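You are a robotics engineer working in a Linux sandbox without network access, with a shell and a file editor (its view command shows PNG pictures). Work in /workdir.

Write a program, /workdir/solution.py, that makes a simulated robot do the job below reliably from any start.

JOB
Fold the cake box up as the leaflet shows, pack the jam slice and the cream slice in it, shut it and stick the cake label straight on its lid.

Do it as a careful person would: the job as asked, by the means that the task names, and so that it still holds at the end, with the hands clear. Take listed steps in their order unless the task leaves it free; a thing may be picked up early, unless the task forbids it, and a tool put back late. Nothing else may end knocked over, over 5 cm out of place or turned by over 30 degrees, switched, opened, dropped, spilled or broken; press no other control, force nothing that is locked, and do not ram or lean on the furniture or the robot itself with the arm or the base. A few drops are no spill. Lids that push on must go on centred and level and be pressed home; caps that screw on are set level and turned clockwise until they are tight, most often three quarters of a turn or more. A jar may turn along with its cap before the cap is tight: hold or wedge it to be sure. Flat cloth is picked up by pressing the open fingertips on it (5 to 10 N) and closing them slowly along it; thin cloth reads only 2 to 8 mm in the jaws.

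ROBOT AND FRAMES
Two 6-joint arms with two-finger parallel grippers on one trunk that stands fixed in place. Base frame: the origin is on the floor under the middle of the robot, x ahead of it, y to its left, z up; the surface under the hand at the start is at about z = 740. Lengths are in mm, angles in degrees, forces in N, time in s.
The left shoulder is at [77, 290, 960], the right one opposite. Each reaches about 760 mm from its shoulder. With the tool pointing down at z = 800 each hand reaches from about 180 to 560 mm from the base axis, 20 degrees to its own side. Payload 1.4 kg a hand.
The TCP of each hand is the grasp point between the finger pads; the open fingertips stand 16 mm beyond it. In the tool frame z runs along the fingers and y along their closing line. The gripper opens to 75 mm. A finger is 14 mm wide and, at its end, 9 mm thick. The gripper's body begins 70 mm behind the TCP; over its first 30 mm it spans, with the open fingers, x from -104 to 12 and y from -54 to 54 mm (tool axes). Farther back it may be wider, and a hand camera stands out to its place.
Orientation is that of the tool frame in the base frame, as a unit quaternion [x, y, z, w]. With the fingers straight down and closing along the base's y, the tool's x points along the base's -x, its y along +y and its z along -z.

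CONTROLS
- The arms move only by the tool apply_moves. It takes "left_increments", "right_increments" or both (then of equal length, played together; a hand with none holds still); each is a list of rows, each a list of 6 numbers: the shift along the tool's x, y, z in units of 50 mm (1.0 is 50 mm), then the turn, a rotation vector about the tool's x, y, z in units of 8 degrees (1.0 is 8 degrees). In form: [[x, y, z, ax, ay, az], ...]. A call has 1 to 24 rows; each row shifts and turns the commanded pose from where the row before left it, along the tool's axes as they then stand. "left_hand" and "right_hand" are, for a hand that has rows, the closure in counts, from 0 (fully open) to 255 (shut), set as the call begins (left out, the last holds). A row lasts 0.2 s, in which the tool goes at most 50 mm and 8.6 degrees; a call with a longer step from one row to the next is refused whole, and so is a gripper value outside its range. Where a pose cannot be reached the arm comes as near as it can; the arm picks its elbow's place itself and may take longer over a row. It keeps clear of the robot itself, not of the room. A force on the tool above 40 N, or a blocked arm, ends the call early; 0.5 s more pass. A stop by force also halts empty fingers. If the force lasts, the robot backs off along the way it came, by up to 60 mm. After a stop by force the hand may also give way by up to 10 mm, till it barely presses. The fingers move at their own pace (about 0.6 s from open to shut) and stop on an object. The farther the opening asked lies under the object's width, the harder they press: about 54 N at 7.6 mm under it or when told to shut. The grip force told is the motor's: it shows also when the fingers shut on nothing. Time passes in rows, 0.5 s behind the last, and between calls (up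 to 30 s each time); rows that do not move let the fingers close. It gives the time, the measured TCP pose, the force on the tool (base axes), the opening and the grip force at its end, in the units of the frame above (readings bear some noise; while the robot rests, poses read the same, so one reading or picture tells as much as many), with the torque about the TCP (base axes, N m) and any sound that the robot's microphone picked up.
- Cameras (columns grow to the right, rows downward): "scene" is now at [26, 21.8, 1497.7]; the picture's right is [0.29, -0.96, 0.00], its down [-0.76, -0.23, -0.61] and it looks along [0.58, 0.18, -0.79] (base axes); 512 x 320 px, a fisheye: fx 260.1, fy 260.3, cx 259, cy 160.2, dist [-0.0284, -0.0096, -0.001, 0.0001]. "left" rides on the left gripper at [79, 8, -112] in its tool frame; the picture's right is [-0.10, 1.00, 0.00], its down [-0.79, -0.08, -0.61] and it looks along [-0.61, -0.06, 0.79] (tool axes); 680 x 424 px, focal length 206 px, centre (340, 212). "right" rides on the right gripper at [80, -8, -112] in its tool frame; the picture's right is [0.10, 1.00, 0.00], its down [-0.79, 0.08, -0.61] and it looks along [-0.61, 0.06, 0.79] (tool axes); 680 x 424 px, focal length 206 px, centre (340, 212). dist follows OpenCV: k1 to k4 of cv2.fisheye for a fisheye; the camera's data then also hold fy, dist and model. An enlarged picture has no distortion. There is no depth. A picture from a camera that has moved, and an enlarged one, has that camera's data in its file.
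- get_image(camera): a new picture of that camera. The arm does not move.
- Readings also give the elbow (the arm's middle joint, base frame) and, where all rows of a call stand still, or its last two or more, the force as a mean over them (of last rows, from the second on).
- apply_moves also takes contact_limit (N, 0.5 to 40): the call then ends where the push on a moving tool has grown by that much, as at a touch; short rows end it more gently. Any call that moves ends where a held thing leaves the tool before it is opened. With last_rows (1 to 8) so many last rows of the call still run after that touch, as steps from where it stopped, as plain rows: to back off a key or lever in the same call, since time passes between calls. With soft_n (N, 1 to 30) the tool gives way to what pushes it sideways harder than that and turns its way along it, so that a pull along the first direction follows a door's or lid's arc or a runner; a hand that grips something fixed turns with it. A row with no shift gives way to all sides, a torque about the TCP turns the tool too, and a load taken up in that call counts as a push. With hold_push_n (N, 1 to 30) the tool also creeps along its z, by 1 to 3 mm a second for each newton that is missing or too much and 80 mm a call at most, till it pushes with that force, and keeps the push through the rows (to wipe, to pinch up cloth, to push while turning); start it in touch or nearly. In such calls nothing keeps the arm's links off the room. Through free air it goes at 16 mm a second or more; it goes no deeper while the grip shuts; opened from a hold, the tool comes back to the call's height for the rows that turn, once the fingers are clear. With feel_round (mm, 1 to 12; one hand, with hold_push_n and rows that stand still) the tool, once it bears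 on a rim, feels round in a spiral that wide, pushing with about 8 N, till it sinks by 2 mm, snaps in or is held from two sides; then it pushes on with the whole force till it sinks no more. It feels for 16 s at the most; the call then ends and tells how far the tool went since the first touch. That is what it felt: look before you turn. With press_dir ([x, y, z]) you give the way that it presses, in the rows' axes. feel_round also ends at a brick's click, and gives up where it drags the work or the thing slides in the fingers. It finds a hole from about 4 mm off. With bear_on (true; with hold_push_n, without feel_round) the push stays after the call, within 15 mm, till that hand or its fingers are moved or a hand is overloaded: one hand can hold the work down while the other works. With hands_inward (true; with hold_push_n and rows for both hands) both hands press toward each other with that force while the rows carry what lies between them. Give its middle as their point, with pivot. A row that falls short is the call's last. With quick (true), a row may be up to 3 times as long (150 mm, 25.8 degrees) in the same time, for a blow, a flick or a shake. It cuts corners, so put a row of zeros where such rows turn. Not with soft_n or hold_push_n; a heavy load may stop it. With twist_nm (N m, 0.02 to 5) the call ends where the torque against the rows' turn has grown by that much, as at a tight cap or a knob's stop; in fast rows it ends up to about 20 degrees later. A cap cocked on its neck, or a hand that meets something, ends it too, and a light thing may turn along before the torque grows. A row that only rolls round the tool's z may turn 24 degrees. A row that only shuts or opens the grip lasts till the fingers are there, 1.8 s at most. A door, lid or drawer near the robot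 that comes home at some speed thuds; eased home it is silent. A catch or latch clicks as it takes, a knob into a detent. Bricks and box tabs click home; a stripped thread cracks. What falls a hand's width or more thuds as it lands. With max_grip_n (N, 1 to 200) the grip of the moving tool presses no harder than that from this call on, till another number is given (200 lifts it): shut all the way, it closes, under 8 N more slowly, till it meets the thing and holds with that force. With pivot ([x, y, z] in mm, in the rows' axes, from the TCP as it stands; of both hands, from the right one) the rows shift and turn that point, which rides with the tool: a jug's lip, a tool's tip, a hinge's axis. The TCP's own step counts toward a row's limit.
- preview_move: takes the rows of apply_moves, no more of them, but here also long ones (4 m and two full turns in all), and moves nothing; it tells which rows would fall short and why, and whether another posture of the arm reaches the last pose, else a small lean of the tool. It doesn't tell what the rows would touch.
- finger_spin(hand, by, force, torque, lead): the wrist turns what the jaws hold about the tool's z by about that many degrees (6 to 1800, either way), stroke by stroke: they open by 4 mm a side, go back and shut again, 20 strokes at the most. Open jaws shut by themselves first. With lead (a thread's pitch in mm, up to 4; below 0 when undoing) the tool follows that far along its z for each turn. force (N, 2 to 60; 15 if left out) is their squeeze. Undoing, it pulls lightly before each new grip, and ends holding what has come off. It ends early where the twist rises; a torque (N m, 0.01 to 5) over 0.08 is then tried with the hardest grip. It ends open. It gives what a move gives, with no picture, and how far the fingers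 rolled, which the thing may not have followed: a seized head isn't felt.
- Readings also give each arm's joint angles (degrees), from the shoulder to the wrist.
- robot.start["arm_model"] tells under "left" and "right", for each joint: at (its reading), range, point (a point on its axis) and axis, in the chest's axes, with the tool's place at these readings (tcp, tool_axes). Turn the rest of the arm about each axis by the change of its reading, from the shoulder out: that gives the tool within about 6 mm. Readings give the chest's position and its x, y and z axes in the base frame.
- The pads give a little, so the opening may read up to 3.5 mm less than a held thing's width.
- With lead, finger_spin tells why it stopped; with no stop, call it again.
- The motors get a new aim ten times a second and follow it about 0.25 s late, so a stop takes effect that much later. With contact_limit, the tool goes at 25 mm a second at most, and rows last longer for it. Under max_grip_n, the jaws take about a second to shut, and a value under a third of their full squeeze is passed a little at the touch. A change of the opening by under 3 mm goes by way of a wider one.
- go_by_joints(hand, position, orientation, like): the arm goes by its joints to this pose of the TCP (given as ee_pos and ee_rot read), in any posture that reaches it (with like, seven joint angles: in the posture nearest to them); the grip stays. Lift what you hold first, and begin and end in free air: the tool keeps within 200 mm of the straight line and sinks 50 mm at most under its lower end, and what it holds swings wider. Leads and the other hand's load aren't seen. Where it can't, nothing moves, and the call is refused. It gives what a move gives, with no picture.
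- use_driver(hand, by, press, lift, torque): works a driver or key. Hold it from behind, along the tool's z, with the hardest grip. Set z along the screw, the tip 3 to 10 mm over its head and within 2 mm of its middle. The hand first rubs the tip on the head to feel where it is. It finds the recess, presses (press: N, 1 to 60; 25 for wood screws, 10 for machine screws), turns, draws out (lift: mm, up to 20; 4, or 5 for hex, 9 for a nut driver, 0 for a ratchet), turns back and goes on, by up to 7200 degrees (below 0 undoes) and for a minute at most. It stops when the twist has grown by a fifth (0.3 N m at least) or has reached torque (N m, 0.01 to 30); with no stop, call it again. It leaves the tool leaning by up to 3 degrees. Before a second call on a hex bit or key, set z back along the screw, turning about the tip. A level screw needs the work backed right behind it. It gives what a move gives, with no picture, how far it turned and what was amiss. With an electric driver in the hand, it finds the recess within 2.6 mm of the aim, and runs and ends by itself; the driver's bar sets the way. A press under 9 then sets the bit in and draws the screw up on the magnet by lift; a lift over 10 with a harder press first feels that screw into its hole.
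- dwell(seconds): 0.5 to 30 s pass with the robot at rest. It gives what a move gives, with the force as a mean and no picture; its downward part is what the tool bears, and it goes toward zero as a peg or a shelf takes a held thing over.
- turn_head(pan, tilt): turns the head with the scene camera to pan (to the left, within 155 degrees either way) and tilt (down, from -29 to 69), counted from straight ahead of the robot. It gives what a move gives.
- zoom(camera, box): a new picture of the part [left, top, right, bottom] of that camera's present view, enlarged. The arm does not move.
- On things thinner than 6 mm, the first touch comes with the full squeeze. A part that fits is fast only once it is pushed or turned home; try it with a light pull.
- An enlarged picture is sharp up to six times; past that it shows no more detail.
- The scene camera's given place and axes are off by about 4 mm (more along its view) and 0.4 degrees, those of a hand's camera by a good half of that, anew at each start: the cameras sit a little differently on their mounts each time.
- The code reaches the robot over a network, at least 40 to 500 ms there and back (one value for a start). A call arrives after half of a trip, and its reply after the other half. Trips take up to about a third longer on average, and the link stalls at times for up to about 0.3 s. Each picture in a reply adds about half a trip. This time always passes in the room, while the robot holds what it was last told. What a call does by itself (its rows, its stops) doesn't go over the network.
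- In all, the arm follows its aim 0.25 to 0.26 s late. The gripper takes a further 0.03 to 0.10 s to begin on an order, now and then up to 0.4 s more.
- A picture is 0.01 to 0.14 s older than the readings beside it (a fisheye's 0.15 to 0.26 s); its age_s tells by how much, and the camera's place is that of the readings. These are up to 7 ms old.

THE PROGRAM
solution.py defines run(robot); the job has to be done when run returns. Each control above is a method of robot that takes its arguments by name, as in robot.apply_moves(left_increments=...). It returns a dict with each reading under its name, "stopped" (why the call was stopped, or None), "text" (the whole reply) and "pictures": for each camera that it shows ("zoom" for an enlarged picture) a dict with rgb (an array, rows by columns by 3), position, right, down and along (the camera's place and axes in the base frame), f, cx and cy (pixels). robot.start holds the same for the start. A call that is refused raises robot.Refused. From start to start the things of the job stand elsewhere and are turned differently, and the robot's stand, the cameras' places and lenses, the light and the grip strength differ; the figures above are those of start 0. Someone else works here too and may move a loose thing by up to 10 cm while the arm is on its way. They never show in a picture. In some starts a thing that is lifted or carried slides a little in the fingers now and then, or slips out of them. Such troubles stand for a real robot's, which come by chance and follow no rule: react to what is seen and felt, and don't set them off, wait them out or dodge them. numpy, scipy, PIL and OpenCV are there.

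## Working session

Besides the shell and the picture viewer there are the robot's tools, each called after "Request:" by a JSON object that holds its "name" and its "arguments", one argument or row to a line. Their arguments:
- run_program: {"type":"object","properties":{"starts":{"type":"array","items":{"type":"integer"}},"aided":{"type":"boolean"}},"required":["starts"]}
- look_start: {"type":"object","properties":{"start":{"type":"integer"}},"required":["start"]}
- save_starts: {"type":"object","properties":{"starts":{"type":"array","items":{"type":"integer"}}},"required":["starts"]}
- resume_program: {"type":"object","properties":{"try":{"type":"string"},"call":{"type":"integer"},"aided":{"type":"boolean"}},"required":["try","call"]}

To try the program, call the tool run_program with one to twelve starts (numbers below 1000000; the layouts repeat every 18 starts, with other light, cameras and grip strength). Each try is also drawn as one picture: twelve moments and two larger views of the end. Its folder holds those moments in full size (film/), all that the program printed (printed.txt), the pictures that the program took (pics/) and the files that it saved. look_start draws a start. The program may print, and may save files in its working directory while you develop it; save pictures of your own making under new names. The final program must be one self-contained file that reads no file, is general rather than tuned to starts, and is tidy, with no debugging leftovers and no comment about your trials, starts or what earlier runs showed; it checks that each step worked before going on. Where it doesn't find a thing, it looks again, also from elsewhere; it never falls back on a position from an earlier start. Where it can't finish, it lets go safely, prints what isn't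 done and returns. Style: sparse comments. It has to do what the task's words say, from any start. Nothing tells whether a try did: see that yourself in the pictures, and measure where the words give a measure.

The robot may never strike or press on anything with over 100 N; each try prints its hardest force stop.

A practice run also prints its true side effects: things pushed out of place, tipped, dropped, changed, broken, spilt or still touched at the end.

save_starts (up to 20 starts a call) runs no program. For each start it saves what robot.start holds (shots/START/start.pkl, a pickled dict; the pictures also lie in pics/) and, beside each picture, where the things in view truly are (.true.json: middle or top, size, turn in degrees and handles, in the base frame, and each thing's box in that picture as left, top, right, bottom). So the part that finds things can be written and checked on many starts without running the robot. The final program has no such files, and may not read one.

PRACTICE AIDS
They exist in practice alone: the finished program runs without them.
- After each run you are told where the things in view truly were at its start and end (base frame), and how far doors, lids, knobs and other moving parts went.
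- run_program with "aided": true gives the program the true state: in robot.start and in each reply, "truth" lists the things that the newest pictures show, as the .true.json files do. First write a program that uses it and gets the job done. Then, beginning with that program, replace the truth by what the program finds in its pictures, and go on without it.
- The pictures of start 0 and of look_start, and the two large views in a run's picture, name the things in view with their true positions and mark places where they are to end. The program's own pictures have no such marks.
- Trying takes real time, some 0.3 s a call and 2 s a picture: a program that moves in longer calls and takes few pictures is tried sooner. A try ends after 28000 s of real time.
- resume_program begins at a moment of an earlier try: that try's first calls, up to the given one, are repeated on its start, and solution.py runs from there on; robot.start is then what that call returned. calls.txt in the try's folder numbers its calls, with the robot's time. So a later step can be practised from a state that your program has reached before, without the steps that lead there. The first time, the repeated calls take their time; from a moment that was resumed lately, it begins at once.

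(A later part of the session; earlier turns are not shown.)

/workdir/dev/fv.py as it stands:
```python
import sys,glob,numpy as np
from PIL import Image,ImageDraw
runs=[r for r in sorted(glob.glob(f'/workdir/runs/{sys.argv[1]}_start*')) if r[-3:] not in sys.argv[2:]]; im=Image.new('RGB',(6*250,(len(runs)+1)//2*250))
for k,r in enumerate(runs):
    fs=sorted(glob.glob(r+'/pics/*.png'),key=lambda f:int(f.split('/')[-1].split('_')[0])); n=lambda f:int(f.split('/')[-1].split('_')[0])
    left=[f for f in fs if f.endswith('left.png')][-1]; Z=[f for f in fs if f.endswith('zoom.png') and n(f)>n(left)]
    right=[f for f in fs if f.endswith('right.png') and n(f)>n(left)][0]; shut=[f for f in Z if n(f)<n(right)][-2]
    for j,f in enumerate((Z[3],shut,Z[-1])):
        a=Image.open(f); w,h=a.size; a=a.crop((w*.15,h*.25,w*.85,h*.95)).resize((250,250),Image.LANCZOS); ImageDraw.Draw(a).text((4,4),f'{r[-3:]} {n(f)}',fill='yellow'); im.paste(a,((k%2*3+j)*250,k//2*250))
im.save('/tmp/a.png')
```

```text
truly, at the end (base frame, mm): cake box middle [365.0, -29.0, 741.0], turned -89.0 degrees; cream slice middle [361.0, 1.0, 755.0], turned 3.0 degrees; cake label middle [364.0, -50.0, 792.0], turned -90.0 degrees; label feeder middle [367.0, -408.0, 777.0], turned -68.0 degrees; cake box right wall top middle [367.0, -113.0, 793.0], turned to 92.5 degrees (shut 90.0, open 0.0); cake box right front ear middle [339.0, -113.0, 766.0], turned to 89.3 degrees (shut 90.0, open 0.0); cake box right outer wall middle [367.0, -115.0, 767.0], turned to 89.4 degrees (shut 90.0, open 0.0); cake box right inner wall middle [366.0, -110.0, 768.0], turned to 86.7 degrees (shut 90.0, open 0.0); cake box right lid wing middle [371.0, -104.0, 772.0], turned to 98.9 degrees (shut 90.0, open 0.0);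 cake box left wall top middle [363.0, 54.0, 793.0], turned to 93.8 degrees (shut 90.0, open 0.0); cake box left outer wall middle [363.0, 57.0, 767.0], turned to 89.5 degrees (shut 90.0, open 0.0); cake box left inner wall middle [363.0, 52.0, 767.0], turned to 85.4 degrees (shut 90.0, open 0.0); cake box left lid wing middle [368.0, 46.0, 772.0], turned to 95.9 degrees (shut 90.0, open 0.0); cake box lid middle [370.0, -29.0, 791.0], turned to 96.8 degrees (shut 90.0, open 0.0); cake box left back ear middle [392.0, 55.0, 767.0], turned to 89.3 degrees (shut 90.0, open 0.0); cake box front wall middle [318.0, -30.0, 767.0], turned to 88.3 degrees (shut 90.0, open 0.0)
truly, parts that move: cake box left outer wall turns from 90 (shut) to 0 (open) degrees: -0 at the start, -0 to 90.1 on the way, 89.5 at the end; cake box right lid wing turns from 90 (shut) to 0 (open) degrees: 0 at the start, 0 to 172 on the way, 98.9 at the end; cake box left wall top turns from 90 (shut) to 0 (open) degrees: -0 at the start, -0 to 147.3 on the way, 93.8 at the end; cake box left front ear turns from 90 (shut) to 0 (open) degrees: -0 at the start, -39.8 to 172 on the way, 89.4 at the end; cake box left inner wall turns from 90 (shut) to 0 (open) degrees: 0 at the start, -0.4 to 107.7 on the way, 85.4 at the end; cake box lid turns from 90 (shut) to 0 (open) degrees: -0 at the start, -121 to 98.9 on the way, 96.8 at the end; cake box tuck flap turns from 90 (shut) to 0 (open) degrees: -0 at the start, -0 to 115 on the way, 82.1 at the end; cake box left back ear turns from 90 (shut) to 0 (open) degrees: 0 at the start, -33.7 to 172 on the way, 89.3 at the end

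start 242: the program ran to its end; ended at 766 s after 545 calls; force stops 0; side effects: none; picture: runs/105_start242/film.png
truly, at the start (base frame, mm): cake box middle [346.0, -60.0, 741.0], turned -92.0 degrees; jam slice middle [418.0, 227.0, 753.0], turned 145.0 degrees; cake box inside top [350.0, -60.0, 742.0], turned -92.0 degrees; cream slice middle [318.0, 160.0, 755.0], turned 158.0 degrees; cake label middle [471.0, -385.0, 815.0], turned -67.0 degrees; cake box right outer wall middle [341.0, -172.0, 741.0], turned to -0.0 degrees (shut 90.0, open 0.0); cake box right wall top middle [340.0, -200.0, 741.0], turned to -0.0 degrees (shut 90.0, open 0.0); cake box right inner wall middle [339.0, -227.0, 741.0], turned to -0.0 degrees (shut 90.0, open 0.0); cake box right back ear middle [412.0, -165.0, 741.0], turned to 0.0 degrees (shut 90.0, open 0.0); cake box right front ear middle [272.0, -160.0, 741.0], turned to -0.0 degrees (shut 90.0, open 0.0); cake box right lid wing middle [486.0, -161.0, 741.0], turned to 0.0 degrees (shut 90.0, open 0.0); cake box back wall middle [418.0, -62.0, 741.0], turned to -0.0 degrees (shut 90.0, open 0.0); cake box front wall middle [274.0, -57.0, 741.0], turned to -0.0 degrees (shut 90.0, open 0.0); cake box left front ear middle [279.0, 46.0, 741.0], turned to -0.0 degrees (shut 90.0, open 0.0); cake box lid middle [488.0, -65.0, 741.0], turned to -0.0 degrees (shut 90.0, open 0.0); cake box left outer wall middle [350.0, 52.0, 741.0], turned to -0.0 degrees (shut 90.0, open 0.0)
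truly, at the end (base frame, mm): cake box middle [367.0, -27.0, 741.0], turned -87.0 degrees; cream slice middle [369.0, 3.0, 755.0], turned 177.0 degrees; cake label middle [367.0, -50.0, 792.0], turned -88.0 degrees; cake box right wall top middle [371.0, -110.0, 793.0], turned to 88.0 degrees (shut 90.0, open 0.0); cake box right front ear middle [343.0, -112.0, 766.0], turned to 89.3 degrees (shut 90.0, open 0.0); cake box right outer wall middle [371.0, -113.0, 767.0], turned to 89.4 degrees (shut 90.0, open 0.0); cake box right inner wall middle [371.0, -108.0, 768.0], turned to 91.2 degrees (shut 90.0, open 0.0); cake box right lid wing middle [374.0, -101.0, 772.0], turned to 99.1 degrees (shut 90.0, open 0.0); cake box left wall top middle [363.0, 57.0, 793.0], turned to 90.5 degrees (shut 90.0, open 0.0); label feeder middle [516.0, -366.0, 777.0], turned -67.0 degrees; cake box left front ear middle [335.0, 55.0, 766.0], turned to 89.3 degrees (shut 90.0, open 0.0); cake box left outer wall middle [363.0, 59.0, 767.0], turned to 89.4 degrees (shut 90.0, open 0.0); cake box left inner wall middle [363.0, 54.0, 768.0], turned to 88.7 degrees (shut 90.0, open 0.0); cake box left lid wing middle [367.0, 48.0, 772.0], turned to 99.7 degrees (shut 90.0, open 0.0); cake box left back ear middle [390.0, 58.0, 766.0], turned to 89.3 degrees (shut 90.0, open 0.0); cake box lid middle [371.0, -27.0, 791.0], turned to 95.9 degrees (shut 90.0, open 0.0)
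truly, parts that move: cake box right outer wall turns from 90 (shut) to 0 (open) degrees: -0 at the start, -0.4 to 90.3 on the way, 89.4 at the end; cake box right wall top turns from 90 (shut) to 0 (open) degrees: -0 at the start, -0 to 146.1 on the way, 88 at the end; cake box right inner wall turns from 90 (shut) to 0 (open) degrees: -0 at the start, -0 to 112.5 on the way, 91.2 at the end; cake box right back ear turns from 90 (shut) to 0 (open) degrees: 0 at the start, -31.5 to 172 on the way, 89.3 at the end; cake box right front ear turns from 90 (shut) to 0 (open) degrees: -0 at the start, -42.3 to 172 on the way, 89.3 at the end; cake box right lid wing turns from 90 (shut) to 0 (open) degrees: 0 at the start, 0 to 172 on the way, 99.1 at the end; cake box back wall turns from 90 (shut) to 0 (open) degrees: -0 at the start, -0.1 to 156 on the way, 86.7 at the end; cake box front wall turns from 90 (shut) to 0 (open) degrees: -0 at the start, -0 to 154.4 on the way, 86.2 at the end

start 243: the program ran to its end; ended at 930 s after 549 calls; force stops 0; side effects: none; picture: runs/105_start243/film.png
truly, at the start (base frame, mm): cake box middle [426.0, -101.0, 741.0], turned -87.0 degrees; jam slice middle [325.0, 173.0, 753.0], turned 31.0 degrees; cake box inside top [430.0, -101.0, 742.0], turned -87.0 degrees; cream slice middle [491.0, 178.0, 753.0], turned 36.0 degrees; cake label middle [411.0, -347.0, 815.0], turned -123.0 degrees; cake box right front ear middle [361.0, -208.0, 741.0], turned to -0.0 degrees (shut 90.0, open 0.0); cake box front wall middle [354.0, -105.0, 741.0], turned to 0.0 degrees (shut 90.0, open 0.0); cake box right outer wall middle [432.0, -213.0, 741.0], turned to 0.0 degrees (shut 90.0, open 0.0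); cake box right wall top middle [433.0, -241.0, 741.0], turned to -0.0 degrees (shut 90.0, open 0.0); cake box right inner wall middle [435.0, -269.0, 741.0], turned to -0.0 degrees (shut 90.0, open 0.0); cake box right back ear middle [502.0, -200.0, 741.0], turned to 0.0 degrees (shut 90.0, open 0.0); cake box back wall middle [498.0, -97.0, 741.0], turned to -0.0 degrees (shut 90.0, open 0.0); cake box left inner wall middle [417.0, 67.0, 741.0], turned to -0.0 degrees (shut 90.0, open 0.0); cake box left front ear middle [350.0, -2.0, 741.0], turned to -0.0 degrees (shut 90.0, open 0.0); cake box left wall top middle [419.0, 39.0, 741.0], turned to -0.0 degrees (shut 90.0, open 0.0); cake box left outer wall middle [420.0, 11.0, 741.0], turned to 0.0 degrees (shut 90.0, open 0.0)
truly, at the end (base frame, mm): cake box middle [365.0, -9.0, 741.0], turned -89.0 degrees; cream slice middle [361.0, 23.0, 755.0], turned 4.0 degrees; cake label middle [363.0, -30.0, 792.0], turned -89.0 degrees; label feeder middle [451.0, -374.0, 777.0], turned -123.0 degrees; cake box right wall top middle [366.0, -93.0, 793.0], turned to 90.5 degrees (shut 90.0, open 0.0); cake box right front ear middle [338.0, -93.0, 767.0], turned to 89.3 degrees (shut 90.0, open 0.0); cake box right outer wall middle [366.0, -95.0, 767.0], turned to 89.5 degrees (shut 90.0, open 0.0); cake box left wall top middle [364.0, 75.0, 793.0], turned to 90.3 degrees (shut 90.0, open 0.0); cake box right inner wall middle [366.0, -90.0, 768.0], turned to 88.7 degrees (shut 90.0, open 0.0); cake box right lid wing middle [367.0, -83.0, 772.0], turned to 100.3 degrees (shut 90.0, open 0.0); cake box left front ear middle [336.0, 74.0, 767.0], turned to 89.3 degrees (shut 90.0, open 0.0); cake box left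 outer wall middle [364.0, 77.0, 767.0], turned to 89.5 degrees (shut 90.0, open 0.0); cake box left inner wall middle [364.0, 72.0, 768.0], turned to 88.9 degrees (shut 90.0, open 0.0); cake box left lid wing middle [364.0, 66.0, 772.0], turned to 97.0 degrees (shut 90.0, open 0.0); cake box lid middle [366.0, -9.0, 791.0], turned to 92.0 degrees (shut 90.0, open 0.0); cake box front wall middle [317.0, -10.0, 767.0], turned to 85.6 degrees (shut 90.0, open 0.0)
truly, parts that move: cake box right front ear turns from 90 (shut) to 0 (open) degrees: -0 at the start, -52.5 to 172 on the way, 89.3 at the end; cake box front wall turns from 90 (shut) to 0 (open) degrees: 0 at the start, 0 to 157.1 on the way, 85.6 at the end; cake box right outer wall turns from 90 (shut) to 0 (open) degrees: 0 at the start, -0.1 to 90.6 on the way, 89.5 at the end; cake box right wall top turns from 90 (shut) to 0 (open) degrees: -0 at the start, -0 to 146.1 on the way, 90.5 at the end; cake box right inner wall turns from 90 (shut) to 0 (open) degrees: -0 at the start, -1.3 to 105.1 on the way, 88.7 at the end; cake box right back ear turns from 90 (shut) to 0 (open) degrees: 0 at the start, -23.5 to 172 on the way, 89.4 at the end; cake box back wall turns from 90 (shut) to 0 (open) degrees: -0 at the start, -0 to 153.8 on the way, 90.6 at the end; cake box left inner wall turns from 90 (shut) to 0 (open) degrees: -0 at the start, -0 to 104.3 on the way, 88.9 at the end

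start 244: the program ran to its end; ended at 826 s after 547 calls; force stops 0; side effects: none; picture: runs/105_start244/film.png
truly, at the start (base frame, mm): cake box middle [427.0, -31.0, 741.0], turned -57.0 degrees; jam slice middle [444.0, 286.0, 753.0], turned -169.0 degrees; cake box inside top [430.0, -29.0, 742.0], turned -57.0 degrees; cream slice middle [578.0, 171.0, 755.0], turned -43.0 degrees; cake label middle [336.0, -307.0, 815.0], turned -120.0 degrees; cake box front wall middle [367.0, -70.0, 741.0], turned to -0.0 degrees (shut 90.0, open 0.0); cake box left front ear middle [312.0, 17.0, 741.0], turned to -0.0 degrees (shut 90.0, open 0.0); cake box right front ear middle [424.0, -156.0, 741.0], turned to -0.0 degrees (shut 90.0, open 0.0); cake box left outer wall middle [366.0, 63.0, 741.0], turned to 0.0 degrees (shut 90.0, open 0.0); cake box right outer wall middle [488.0, -125.0, 741.0], turned to -0.0 degrees (shut 90.0, open 0.0); cake box left wall top middle [351.0, 87.0, 741.0], turned to -0.0 degrees (shut 90.0, open 0.0); cake box right wall top middle [503.0, -149.0, 741.0], turned to -0.0 degrees (shut 90.0, open 0.0); cake box back wall middle [488.0, 8.0, 741.0], turned to -0.0 degrees (shut 90.0, open 0.0); cake box left inner wall middle [336.0, 110.0, 741.0], turned to -0.0 degrees (shut 90.0, open 0.0); cake box right inner wall middle [518.0, -172.0, 741.0], turned to -0.0 degrees (shut 90.0, open 0.0); label feeder middle [378.0, -331.0, 777.0], turned -120.0 degrees
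truly, at the end (base frame, mm): cake box middle [373.0, 50.0, 741.0], turned -87.0 degrees; cream slice middle [368.0, 80.0, 755.0], turned 3.0 degrees; cake label middle [375.0, 29.0, 792.0], turned -87.0 degrees; label feeder middle [378.0, -331.0, 777.0], turned -120.0 degrees; cake box left wall top middle [369.0, 134.0, 793.0], turned to 95.4 degrees (shut 90.0, open 0.0); cake box left front ear middle [341.0, 133.0, 767.0], turned to 89.4 degrees (shut 90.0, open 0.0); cake box left outer wall middle [368.0, 136.0, 767.0], turned to 89.5 degrees (shut 90.0, open 0.0); cake box left inner wall middle [369.0, 131.0, 767.0], turned to 83.8 degrees (shut 90.0, open 0.0); cake box left lid wing middle [370.0, 127.0, 772.0], turned to 92.4 degrees (shut 90.0, open 0.0); cake box lid middle [374.0, 50.0, 791.0], turned to 92.8 degrees (shut 90.0, open 0.0); cake box front wall middle [325.0, 48.0, 767.0], turned to 86.0 degrees (shut 90.0, open 0.0); cake box tuck flap middle [329.0, 48.0, 766.0], turned to 86.5 degrees (shut 90.0, open 0.0); cake box right wall top middle [377.0, -33.0, 793.0], turned to 95.5 degrees (shut 90.0, open 0.0); cake box right front ear middle [349.0, -35.0, 767.0], turned to 89.4 degrees (shut 90.0, open 0.0); cake box back wall middle [419.0, 53.0, 767.0], turned to 89.8 degrees (shut 90.0, open 0.0); cake box right outer wall middle [377.0, -36.0, 767.0], turned to 89.5 degrees (shut 90.0, open 0.0)
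truly, parts that move: cake box front wall turns from 90 (shut) to 0 (open) degrees: -0 at the start, -0 to 154.9 on the way, 86 at the end; cake box left front ear turns from 90 (shut) to 0 (open) degrees: -0 at the start, -44.5 to 172 on the way, 89.4 at the end; cake box right front ear turns from 90 (shut) to 0 (open) degrees: -0 at the start, -44.5 to 172 on the way, 89.4 at the end; cake box left outer wall turns from 90 (shut) to 0 (open) degrees: 0 at the start, -0.8 to 90.4 on the way, 89.5 at the end; cake box right outer wall turns from 90 (shut) to 0 (open) degrees: -0 at the start, -0.1 to 90.3 on the way, 89.5 at the end; cake box left wall top turns from 90 (shut) to 0 (open) degrees: -0 at the start, -0 to 142.7 on the way, 95.4 at the end; cake box right wall top turns from 90 (shut) to 0 (open) degrees: -0 at the start, -0 to 149.4 on the way, 95.5 at the end; cake box back wall turns from 90 (shut) to 0 (open) degrees: -0 at the start, -0 to 153.6 on the way, 89.8 at the end

start 245: the program ran to its end; ended at 869 s after 581 calls; force stops 0; side effects: none; picture: runs/105_start245/film.png
truly, at the start (base frame, mm): cake box middle [463.0, -60.0, 741.0], turned 103.0 degrees; jam slice middle [464.0, 190.0, 753.0], turned -115.0 degrees; cake box inside top [459.0, -61.0, 742.0], turned 103.0 degrees; cream slice middle [286.0, 113.0, 753.0], turned 99.0 degrees; cake label middle [452.0, -402.0, 815.0], turned -86.0 degrees; cake box left lid wing middle [345.0, -187.0, 741.0], turned to 0.0 degrees (shut 90.0, open 0.0); cake box left back ear middle [418.0, -176.0, 741.0], turned to 0.0 degrees (shut 90.0, open 0.0); cake box right back ear middle [371.0, 24.0, 741.0], turned to 0.0 degrees (shut 90.0, open 0.0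); cake box right inner wall middle [425.0, 103.0, 741.0], turned to -0.0 degrees (shut 90.0, open 0.0); cake box right lid wing middle [301.0, 1.0, 741.0], turned to 0.0 degrees (shut 90.0, open 0.0); cake box lid middle [324.0, -92.0, 741.0], turned to -0.0 degrees (shut 90.0, open 0.0); cake box right wall top middle [431.0, 76.0, 741.0], turned to -0.0 degrees (shut 90.0, open 0.0); cake box tuck flap middle [258.0, -108.0, 741.0], turned to -0.0 degrees (shut 90.0, open 0.0); cake box right outer wall middle [438.0, 49.0, 741.0], turned to -0.0 degrees (shut 90.0, open 0.0); cake box back wall middle [393.0, -77.0, 741.0], turned to -0.0 degrees (shut 90.0, open 0.0); cake box left outer wall middle [488.0, -169.0, 741.0], turned to -0.0 degrees (shut 90.0, open 0.0)
truly, at the end (base frame, mm): cake box middle [369.0, -29.0, 741.0], turned -88.0 degrees; cream slice middle [364.0, 1.0, 755.0], turned -176.0 degrees; cake label middle [371.0, -55.0, 792.0], turned -88.0 degrees; cake box right wall top middle [372.0, -113.0, 793.0], turned to 90.1 degrees (shut 90.0, open 0.0); cake box right front ear middle [344.0, -114.0, 766.0], turned to 89.3 degrees (shut 90.0, open 0.0); cake box right outer wall middle [372.0, -115.0, 767.0], turned to 89.5 degrees (shut 90.0, open 0.0); cake box right inner wall middle [372.0, -110.0, 768.0], turned to 89.1 degrees (shut 90.0, open 0.0); cake box right lid wing middle [372.0, -104.0, 772.0], turned to 99.9 degrees (shut 90.0, open 0.0); cake box left wall top middle [366.0, 54.0, 793.0], turned to 89.5 degrees (shut 90.0, open 0.0); label feeder middle [500.0, -398.0, 777.0], turned -86.0 degrees; cake box left front ear middle [339.0, 53.0, 766.0], turned to 89.3 degrees (shut 90.0, open 0.0); cake box left outer wall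 middle [366.0, 57.0, 767.0], turned to 89.5 degrees (shut 90.0, open 0.0); cake box left inner wall middle [366.0, 51.0, 768.0], turned to 89.7 degrees (shut 90.0, open 0.0); cake box left lid wing middle [367.0, 46.0, 772.0], turned to 97.4 degrees (shut 90.0, open 0.0); cake box left back ear middle [392.0, 55.0, 765.0], turned to 89.4 degrees (shut 90.0, open 0.0); cake box lid middle [370.0, -29.0, 791.0], turned to 92.3 degrees (shut 90.0, open 0.0)
truly, parts that move: cake box left lid wing turns from 90 (shut) to 0 (open) degrees: 0 at the start, 0 to 172 on the way, 97.4 at the end; cake box left back ear turns from 90 (shut) to 0 (open) degrees: 0 at the start, -28.5 to 172 on the way, 89.4 at the end; cake box right back ear turns from 90 (shut) to 0 (open) degrees: 0 at the start, -11 to 171.7 on the way, 89.4 at the end; cake box right inner wall turns from 90 (shut) to 0 (open) degrees: -0 at the start, -0 to 105.6 on the way, 89.1 at the end; cake box right lid wing turns from 90 (shut) to 0 (open) degrees: 0 at the start, 0 to 172 on the way, 99.9 at the end; cake box lid turns from 90 (shut) to 0 (open) degrees: -0 at the start, -121.8 to 98.2 on the way, 92.3 at the end; cake box right wall top turns from 90 (shut) to 0 (open) degrees: -0 at the start, -0 to 145.7 on the way, 90.1 at the end; cake box tuck flap turns from 90 (shut) to 0 (open) degrees: -0 at the start, -0 to 115 on the way, 87 at the end

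start 246: the program ran to its end; ended at 987 s after 541 calls; force stops 0; side effects: none; picture: runs/105_start246/film.png
truly, at the start (base frame, mm): cake box middle [348.0, -58.0, 741.0], turned -117.0 degrees; jam slice middle [409.0, 214.0, 753.0], turned -17.0 degrees; cake box inside top [352.0, -59.0, 742.0], turned -117.0 degrees; cream slice middle [520.0, 174.0, 753.0], turned 35.0 degrees; cake label middle [346.0, -393.0, 815.0], turned -117.0 degrees; cake box left front ear middle [333.0, 66.0, 741.0], turned to -0.0 degrees (shut 90.0, open 0.0); cake box left outer wall middle [400.0, 42.0, 741.0], turned to -0.0 degrees (shut 90.0, open 0.0); cake box left wall top middle [412.0, 67.0, 741.0], turned to -0.0 degrees (shut 90.0, open 0.0); cake box left inner wall middle [425.0, 92.0, 741.0], turned to -0.0 degrees (shut 90.0, open 0.0); cake box front wall middle [285.0, -25.0, 741.0], turned to 0.0 degrees (shut 90.0, open 0.0); cake box left back ear middle [458.0, 2.0, 741.0], turned to 0.0 degrees (shut 90.0, open 0.0); cake box right outer wall middle [297.0, -157.0, 741.0], turned to -0.0 degrees (shut 90.0, open 0.0); cake box right wall top middle [284.0, -182.0, 741.0], turned to -0.0 degrees (shut 90.0, open 0.0); cake box right inner wall middle [272.0, -207.0, 741.0], turned to -0.0 degrees (shut 90.0, open 0.0); cake box right back ear middle [364.0, -181.0, 741.0], turned to 0.0 degrees (shut 90.0, open 0.0); cake box right front ear middle [239.0, -117.0, 741.0], turned to -0.0 degrees (shut 90.0, open 0.0)
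truly, at the end (base frame, mm): cake box middle [357.0, -17.0, 741.0], turned -91.0 degrees; cream slice middle [355.0, 10.0, 755.0], turned 0.0 degrees; cake label middle [357.0, -39.0, 792.0], turned -91.0 degrees; label feeder middle [388.0, -415.0, 777.0], turned -117.0 degrees; cake box right wall top middle [355.0, -101.0, 793.0], turned to 91.9 degrees (shut 90.0, open 0.0); cake box right outer wall middle [355.0, -103.0, 767.0], turned to 89.4 degrees (shut 90.0, open 0.0); cake box right inner wall middle [355.0, -98.0, 768.0], turned to 87.3 degrees (shut 90.0, open 0.0); cake box right lid wing middle [359.0, -91.0, 772.0], turned to 100.8 degrees (shut 90.0, open 0.0); cake box left wall top middle [358.0, 67.0, 793.0], turned to 90.7 degrees (shut 90.0, open 0.0); cake box left outer wall middle [359.0, 69.0, 767.0], turned to 89.4 degrees (shut 90.0, open 0.0); cake box left inner wall middle [358.0, 64.0, 768.0], turned to 88.5 degrees (shut 90.0, open 0.0); cake box left lid wing middle [362.0, 58.0, 772.0], turned to 97.3 degrees (shut 90.0, open 0.0); cake box lid middle [360.0, -17.0, 791.0], turned to 95.6 degrees (shut 90.0, open 0.0); cake box front wall middle [310.0, -16.0, 767.0], turned to 88.3 degrees (shut 90.0, open 0.0); cake box tuck flap middle [314.0, -16.0, 766.0], turned to 83.4 degrees (shut 90.0, open 0.0); cake box back wall middle [404.0, -18.0, 767.0], turned to 87.0 degrees (shut 90.0, open 0.0)
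truly, parts that move: cake box left front ear turns from 90 (shut) to 0 (open) degrees: -0 at the start, -46.8 to 172 on the way, 89.4 at the end; cake box left outer wall turns from 90 (shut) to 0 (open) degrees: -0 at the start, -0 to 90.6 on the way, 89.4 at the end; cake box left wall top turns from 90 (shut) to 0 (open) degrees: -0 at the start, -0 to 142.7 on the way, 90.7 at the end; cake box left inner wall turns from 90 (shut) to 0 (open) degrees: -0 at the start, -0 to 108.5 on the way, 88.5 at the end; cake box front wall turns from 90 (shut) to 0 (open) degrees: 0 at the start, 0 to 155.6 on the way, 88.3 at the end; cake box left back ear turns from 90 (shut) to 0 (open) degrees: 0 at the start, -31.8 to 172 on the way, 89.3 at the end; cake box right outer wall turns from 90 (shut) to 0 (open) degrees: -0 at the start, -0.2 to 90.2 on the way, 89.4 at the end; cake box right wall top turns from 90 (shut) to 0 (open) degrees: -0 at the start, -0 to 148.5 on the way, 91.9 at the end

start 247: the program ran to its end; ended at 985 s after 573 calls; force stops 0; side effects: none; picture: runs/105_start247/film.png
truly, at the start (base frame, mm): cake box middle [466.0, -9.0, 741.0], turned -108.0 degrees; jam slice middle [516.0, 182.0, 755.0], turned 4.0 degrees; cake box inside top [470.0, -10.0, 742.0], turned -108.0 degrees; cream slice middle [400.0, 182.0, 753.0], turned 41.0 degrees; cake label middle [414.0, -450.0, 815.0], turned -68.0 degrees; cake box right front ear middle [368.0, -85.0, 741.0], turned to -0.0 degrees (shut 90.0, open 0.0); cake box right inner wall middle [414.0, -169.0, 741.0], turned to -0.0 degrees (shut 90.0, open 0.0); cake box right wall top middle [423.0, -142.0, 741.0], turned to -0.0 degrees (shut 90.0,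 open 0.0); cake box right outer wall middle [432.0, -116.0, 741.0], turned to -0.0 degrees (shut 90.0, open 0.0); cake box front wall middle [398.0, 13.0, 741.0], turned to 0.0 degrees (shut 90.0, open 0.0); cake box right back ear middle [501.0, -129.0, 741.0], turned to 0.0 degrees (shut 90.0, open 0.0); cake box left front ear middle [432.0, 111.0, 741.0], turned to -0.0 degrees (shut 90.0, open 0.0); cake box back wall middle [535.0, -31.0, 741.0], turned to -0.0 degrees (shut 90.0, open 0.0); cake box left outer wall middle [501.0, 97.0, 741.0], turned to 0.0 degrees (shut 90.0, open 0.0); cake box right lid wing middle [573.0, -145.0, 741.0], turned to 0.0 degrees (shut 90.0, open 0.0); cake box left wall top middle [510.0, 124.0, 741.0], turned to -0.0 degrees (shut 90.0, open 0.0)
truly, at the end (base frame, mm): cake box middle [377.0, -28.0, 741.0], turned -87.0 degrees; jam slice middle [375.0, -62.0, 755.0], turned 3.0 degrees; cream slice middle [376.0, -2.0, 755.0], turned -178.0 degrees; cake label middle [373.0, -51.0, 792.0], turned -87.0 degrees; cake box right wall top middle [381.0, -111.0, 793.0], turned to 92.0 degrees (shut 90.0, open 0.0); cake box right front ear middle [353.0, -112.0, 766.0], turned to 89.3 degrees (shut 90.0, open 0.0); cake box right outer wall middle [381.0, -114.0, 767.0], turned to 89.4 degrees (shut 90.0, open 0.0); cake box right inner wall middle [380.0, -108.0, 768.0], turned to 87.2 degrees (shut 90.0, open 0.0); cake box right lid wing middle [383.0, -101.0, 772.0], turned to 100.7 degrees (shut 90.0, open 0.0); label feeder middle [459.0, -432.0, 777.0], turned -68.0 degrees; cake box left wall top middle [373.0, 56.0, 793.0], turned to 93.2 degrees (shut 90.0, open 0.0); cake box left front ear middle [345.0, 55.0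, 766.0], turned to 89.3 degrees (shut 90.0, open 0.0); cake box left outer wall middle [373.0, 58.0, 767.0], turned to 89.4 degrees (shut 90.0, open 0.0); cake box left inner wall middle [373.0, 53.0, 767.0], turned to 86.0 degrees (shut 90.0, open 0.0); cake box left lid wing middle [376.0, 48.0, 772.0], turned to 97.1 degrees (shut 90.0, open 0.0); cake box lid middle [380.0, -27.0, 791.0], turned to 94.7 degrees (shut 90.0, open 0.0)
truly, parts that move: cake box right front ear turns from 90 (shut) to 0 (open) degrees: -0 at the start, -54.6 to 172 on the way, 89.3 at the end; cake box right inner wall turns from 90 (shut) to 0 (open) degrees: -0 at the start, -1.4 to 92 on the way, 87.2 at the end; cake box right wall top turns from 90 (shut) to 0 (open) degrees: -0 at the start, -0 to 148.3 on the way, 92 at the end; cake box right outer wall turns from 90 (shut) to 0 (open) degrees: -0 at the start, -0.2 to 89.8 on the way, 89.4 at the end; cake box front wall turns from 90 (shut) to 0 (open) degrees: 0 at the start, 0 to 157.9 on the way, 86.2 at the end; cake box right back ear turns from 90 (shut) to 0 (open) degrees: 0 at the start, -19.8 to 172 on the way, 89.3 at the end; cake box left front ear turns from 90 (shut) to 0 (open) degrees: -0 at the start, -54.6 to 172 on the way, 89.3 at the end; cake box back wall turns from 90 (shut) to 0 (open) degrees: -0 at the start, -0.1 to 152.9 on the way, 87.9 at the end
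```

```bash
cd /workdir; cmp solution.py dev/final_105.py && cmp solution.py runs/105_start247/solution.py && echo same; cat runs/105_start*/printed.txt | wc -c; python3 dev/fv.py 105; grep -n "#" solution.py | cut -c1-140
```

```text
same
0
26:# ways to take the label: how deep the fingertips start, how far they sink as they close, and how far in a row
38:# ---- geometry
100:# ---- the arms
292:                # a stop resets the commands of both hands
331:        # after a stop only a move to a named pose makes sure what the arm has been told
372:# ---- the card
469:# ---- pictures
527:    # a layer of fixed grain keeps bare places from scoring
568:        # close to, glare and the shadow of the hand spoil the brightness
627:# ---- calibration on the flat blank
772:# ---- keeping track of things
919:        # the outline may settle on the wrong one of two parallel edges
982:            # the enlarged view is more exact, unless a hand hides part of the thing from the head
1002:# ---- creasing the blank
1076:    # the inner finger keeps the outer wall down, so that the right crease takes the bend
1208:# ---- moving the blank about
1309:# ---- the slices
1416:# ---- setting up the tray
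1577:    # the inner wall jams on the ears unless the outer wall stands upright
1599:    # an inner wall that has not clicked home springs open and would wedge between narrow jaws
1634:# ---- the lid and its label
1796:    # sinking while the jaws close slowly makes the label bow upward
1825:    # small steps let the bow out gently, so that the label drops straight
1832:        # it may cling to a finger: wipe its far end on to the lid
1861:# ---- the job
1887:        # the hinges now stand somewhere between where they were and where they should be
1903:        # the lid points at the robot: each hand turns the blank half of the way
```

View /tmp/a.png

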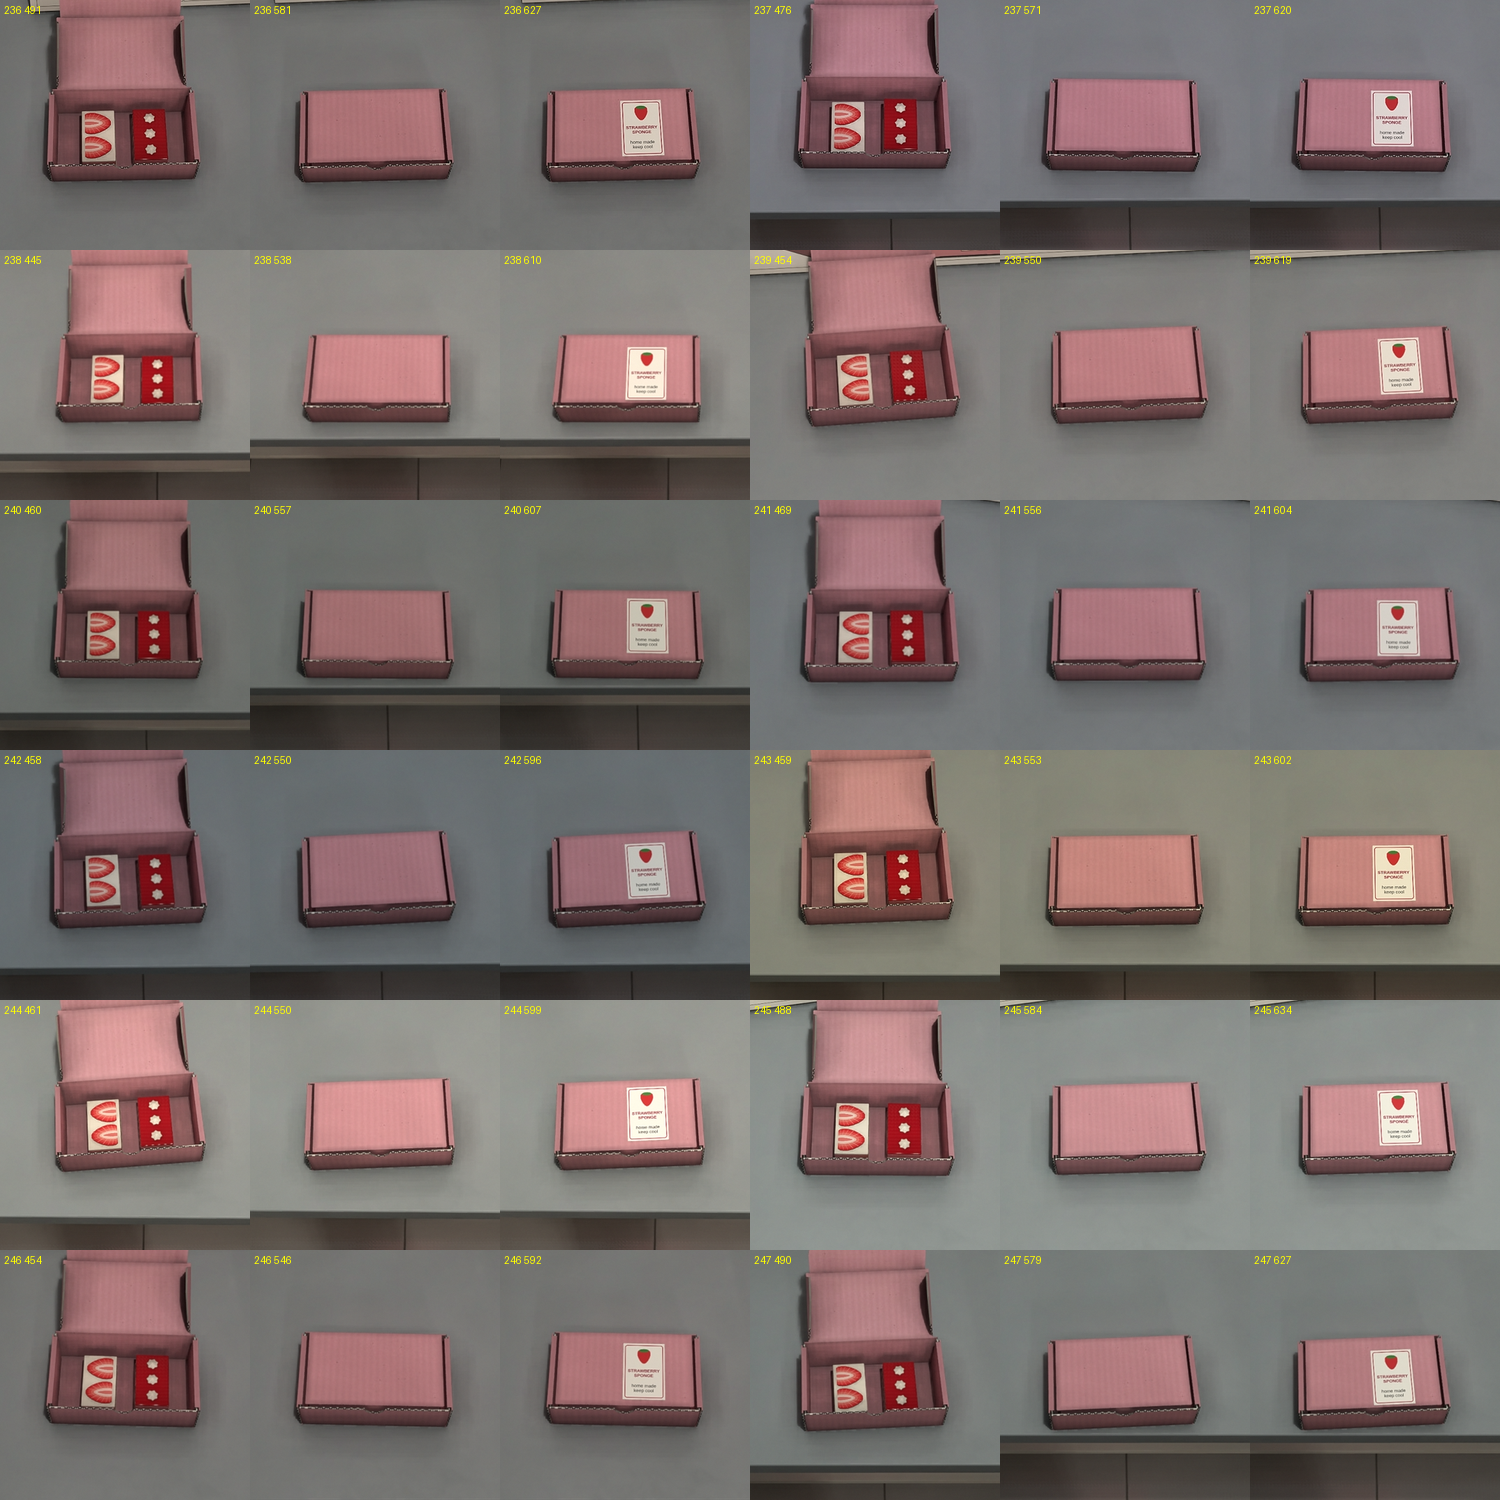

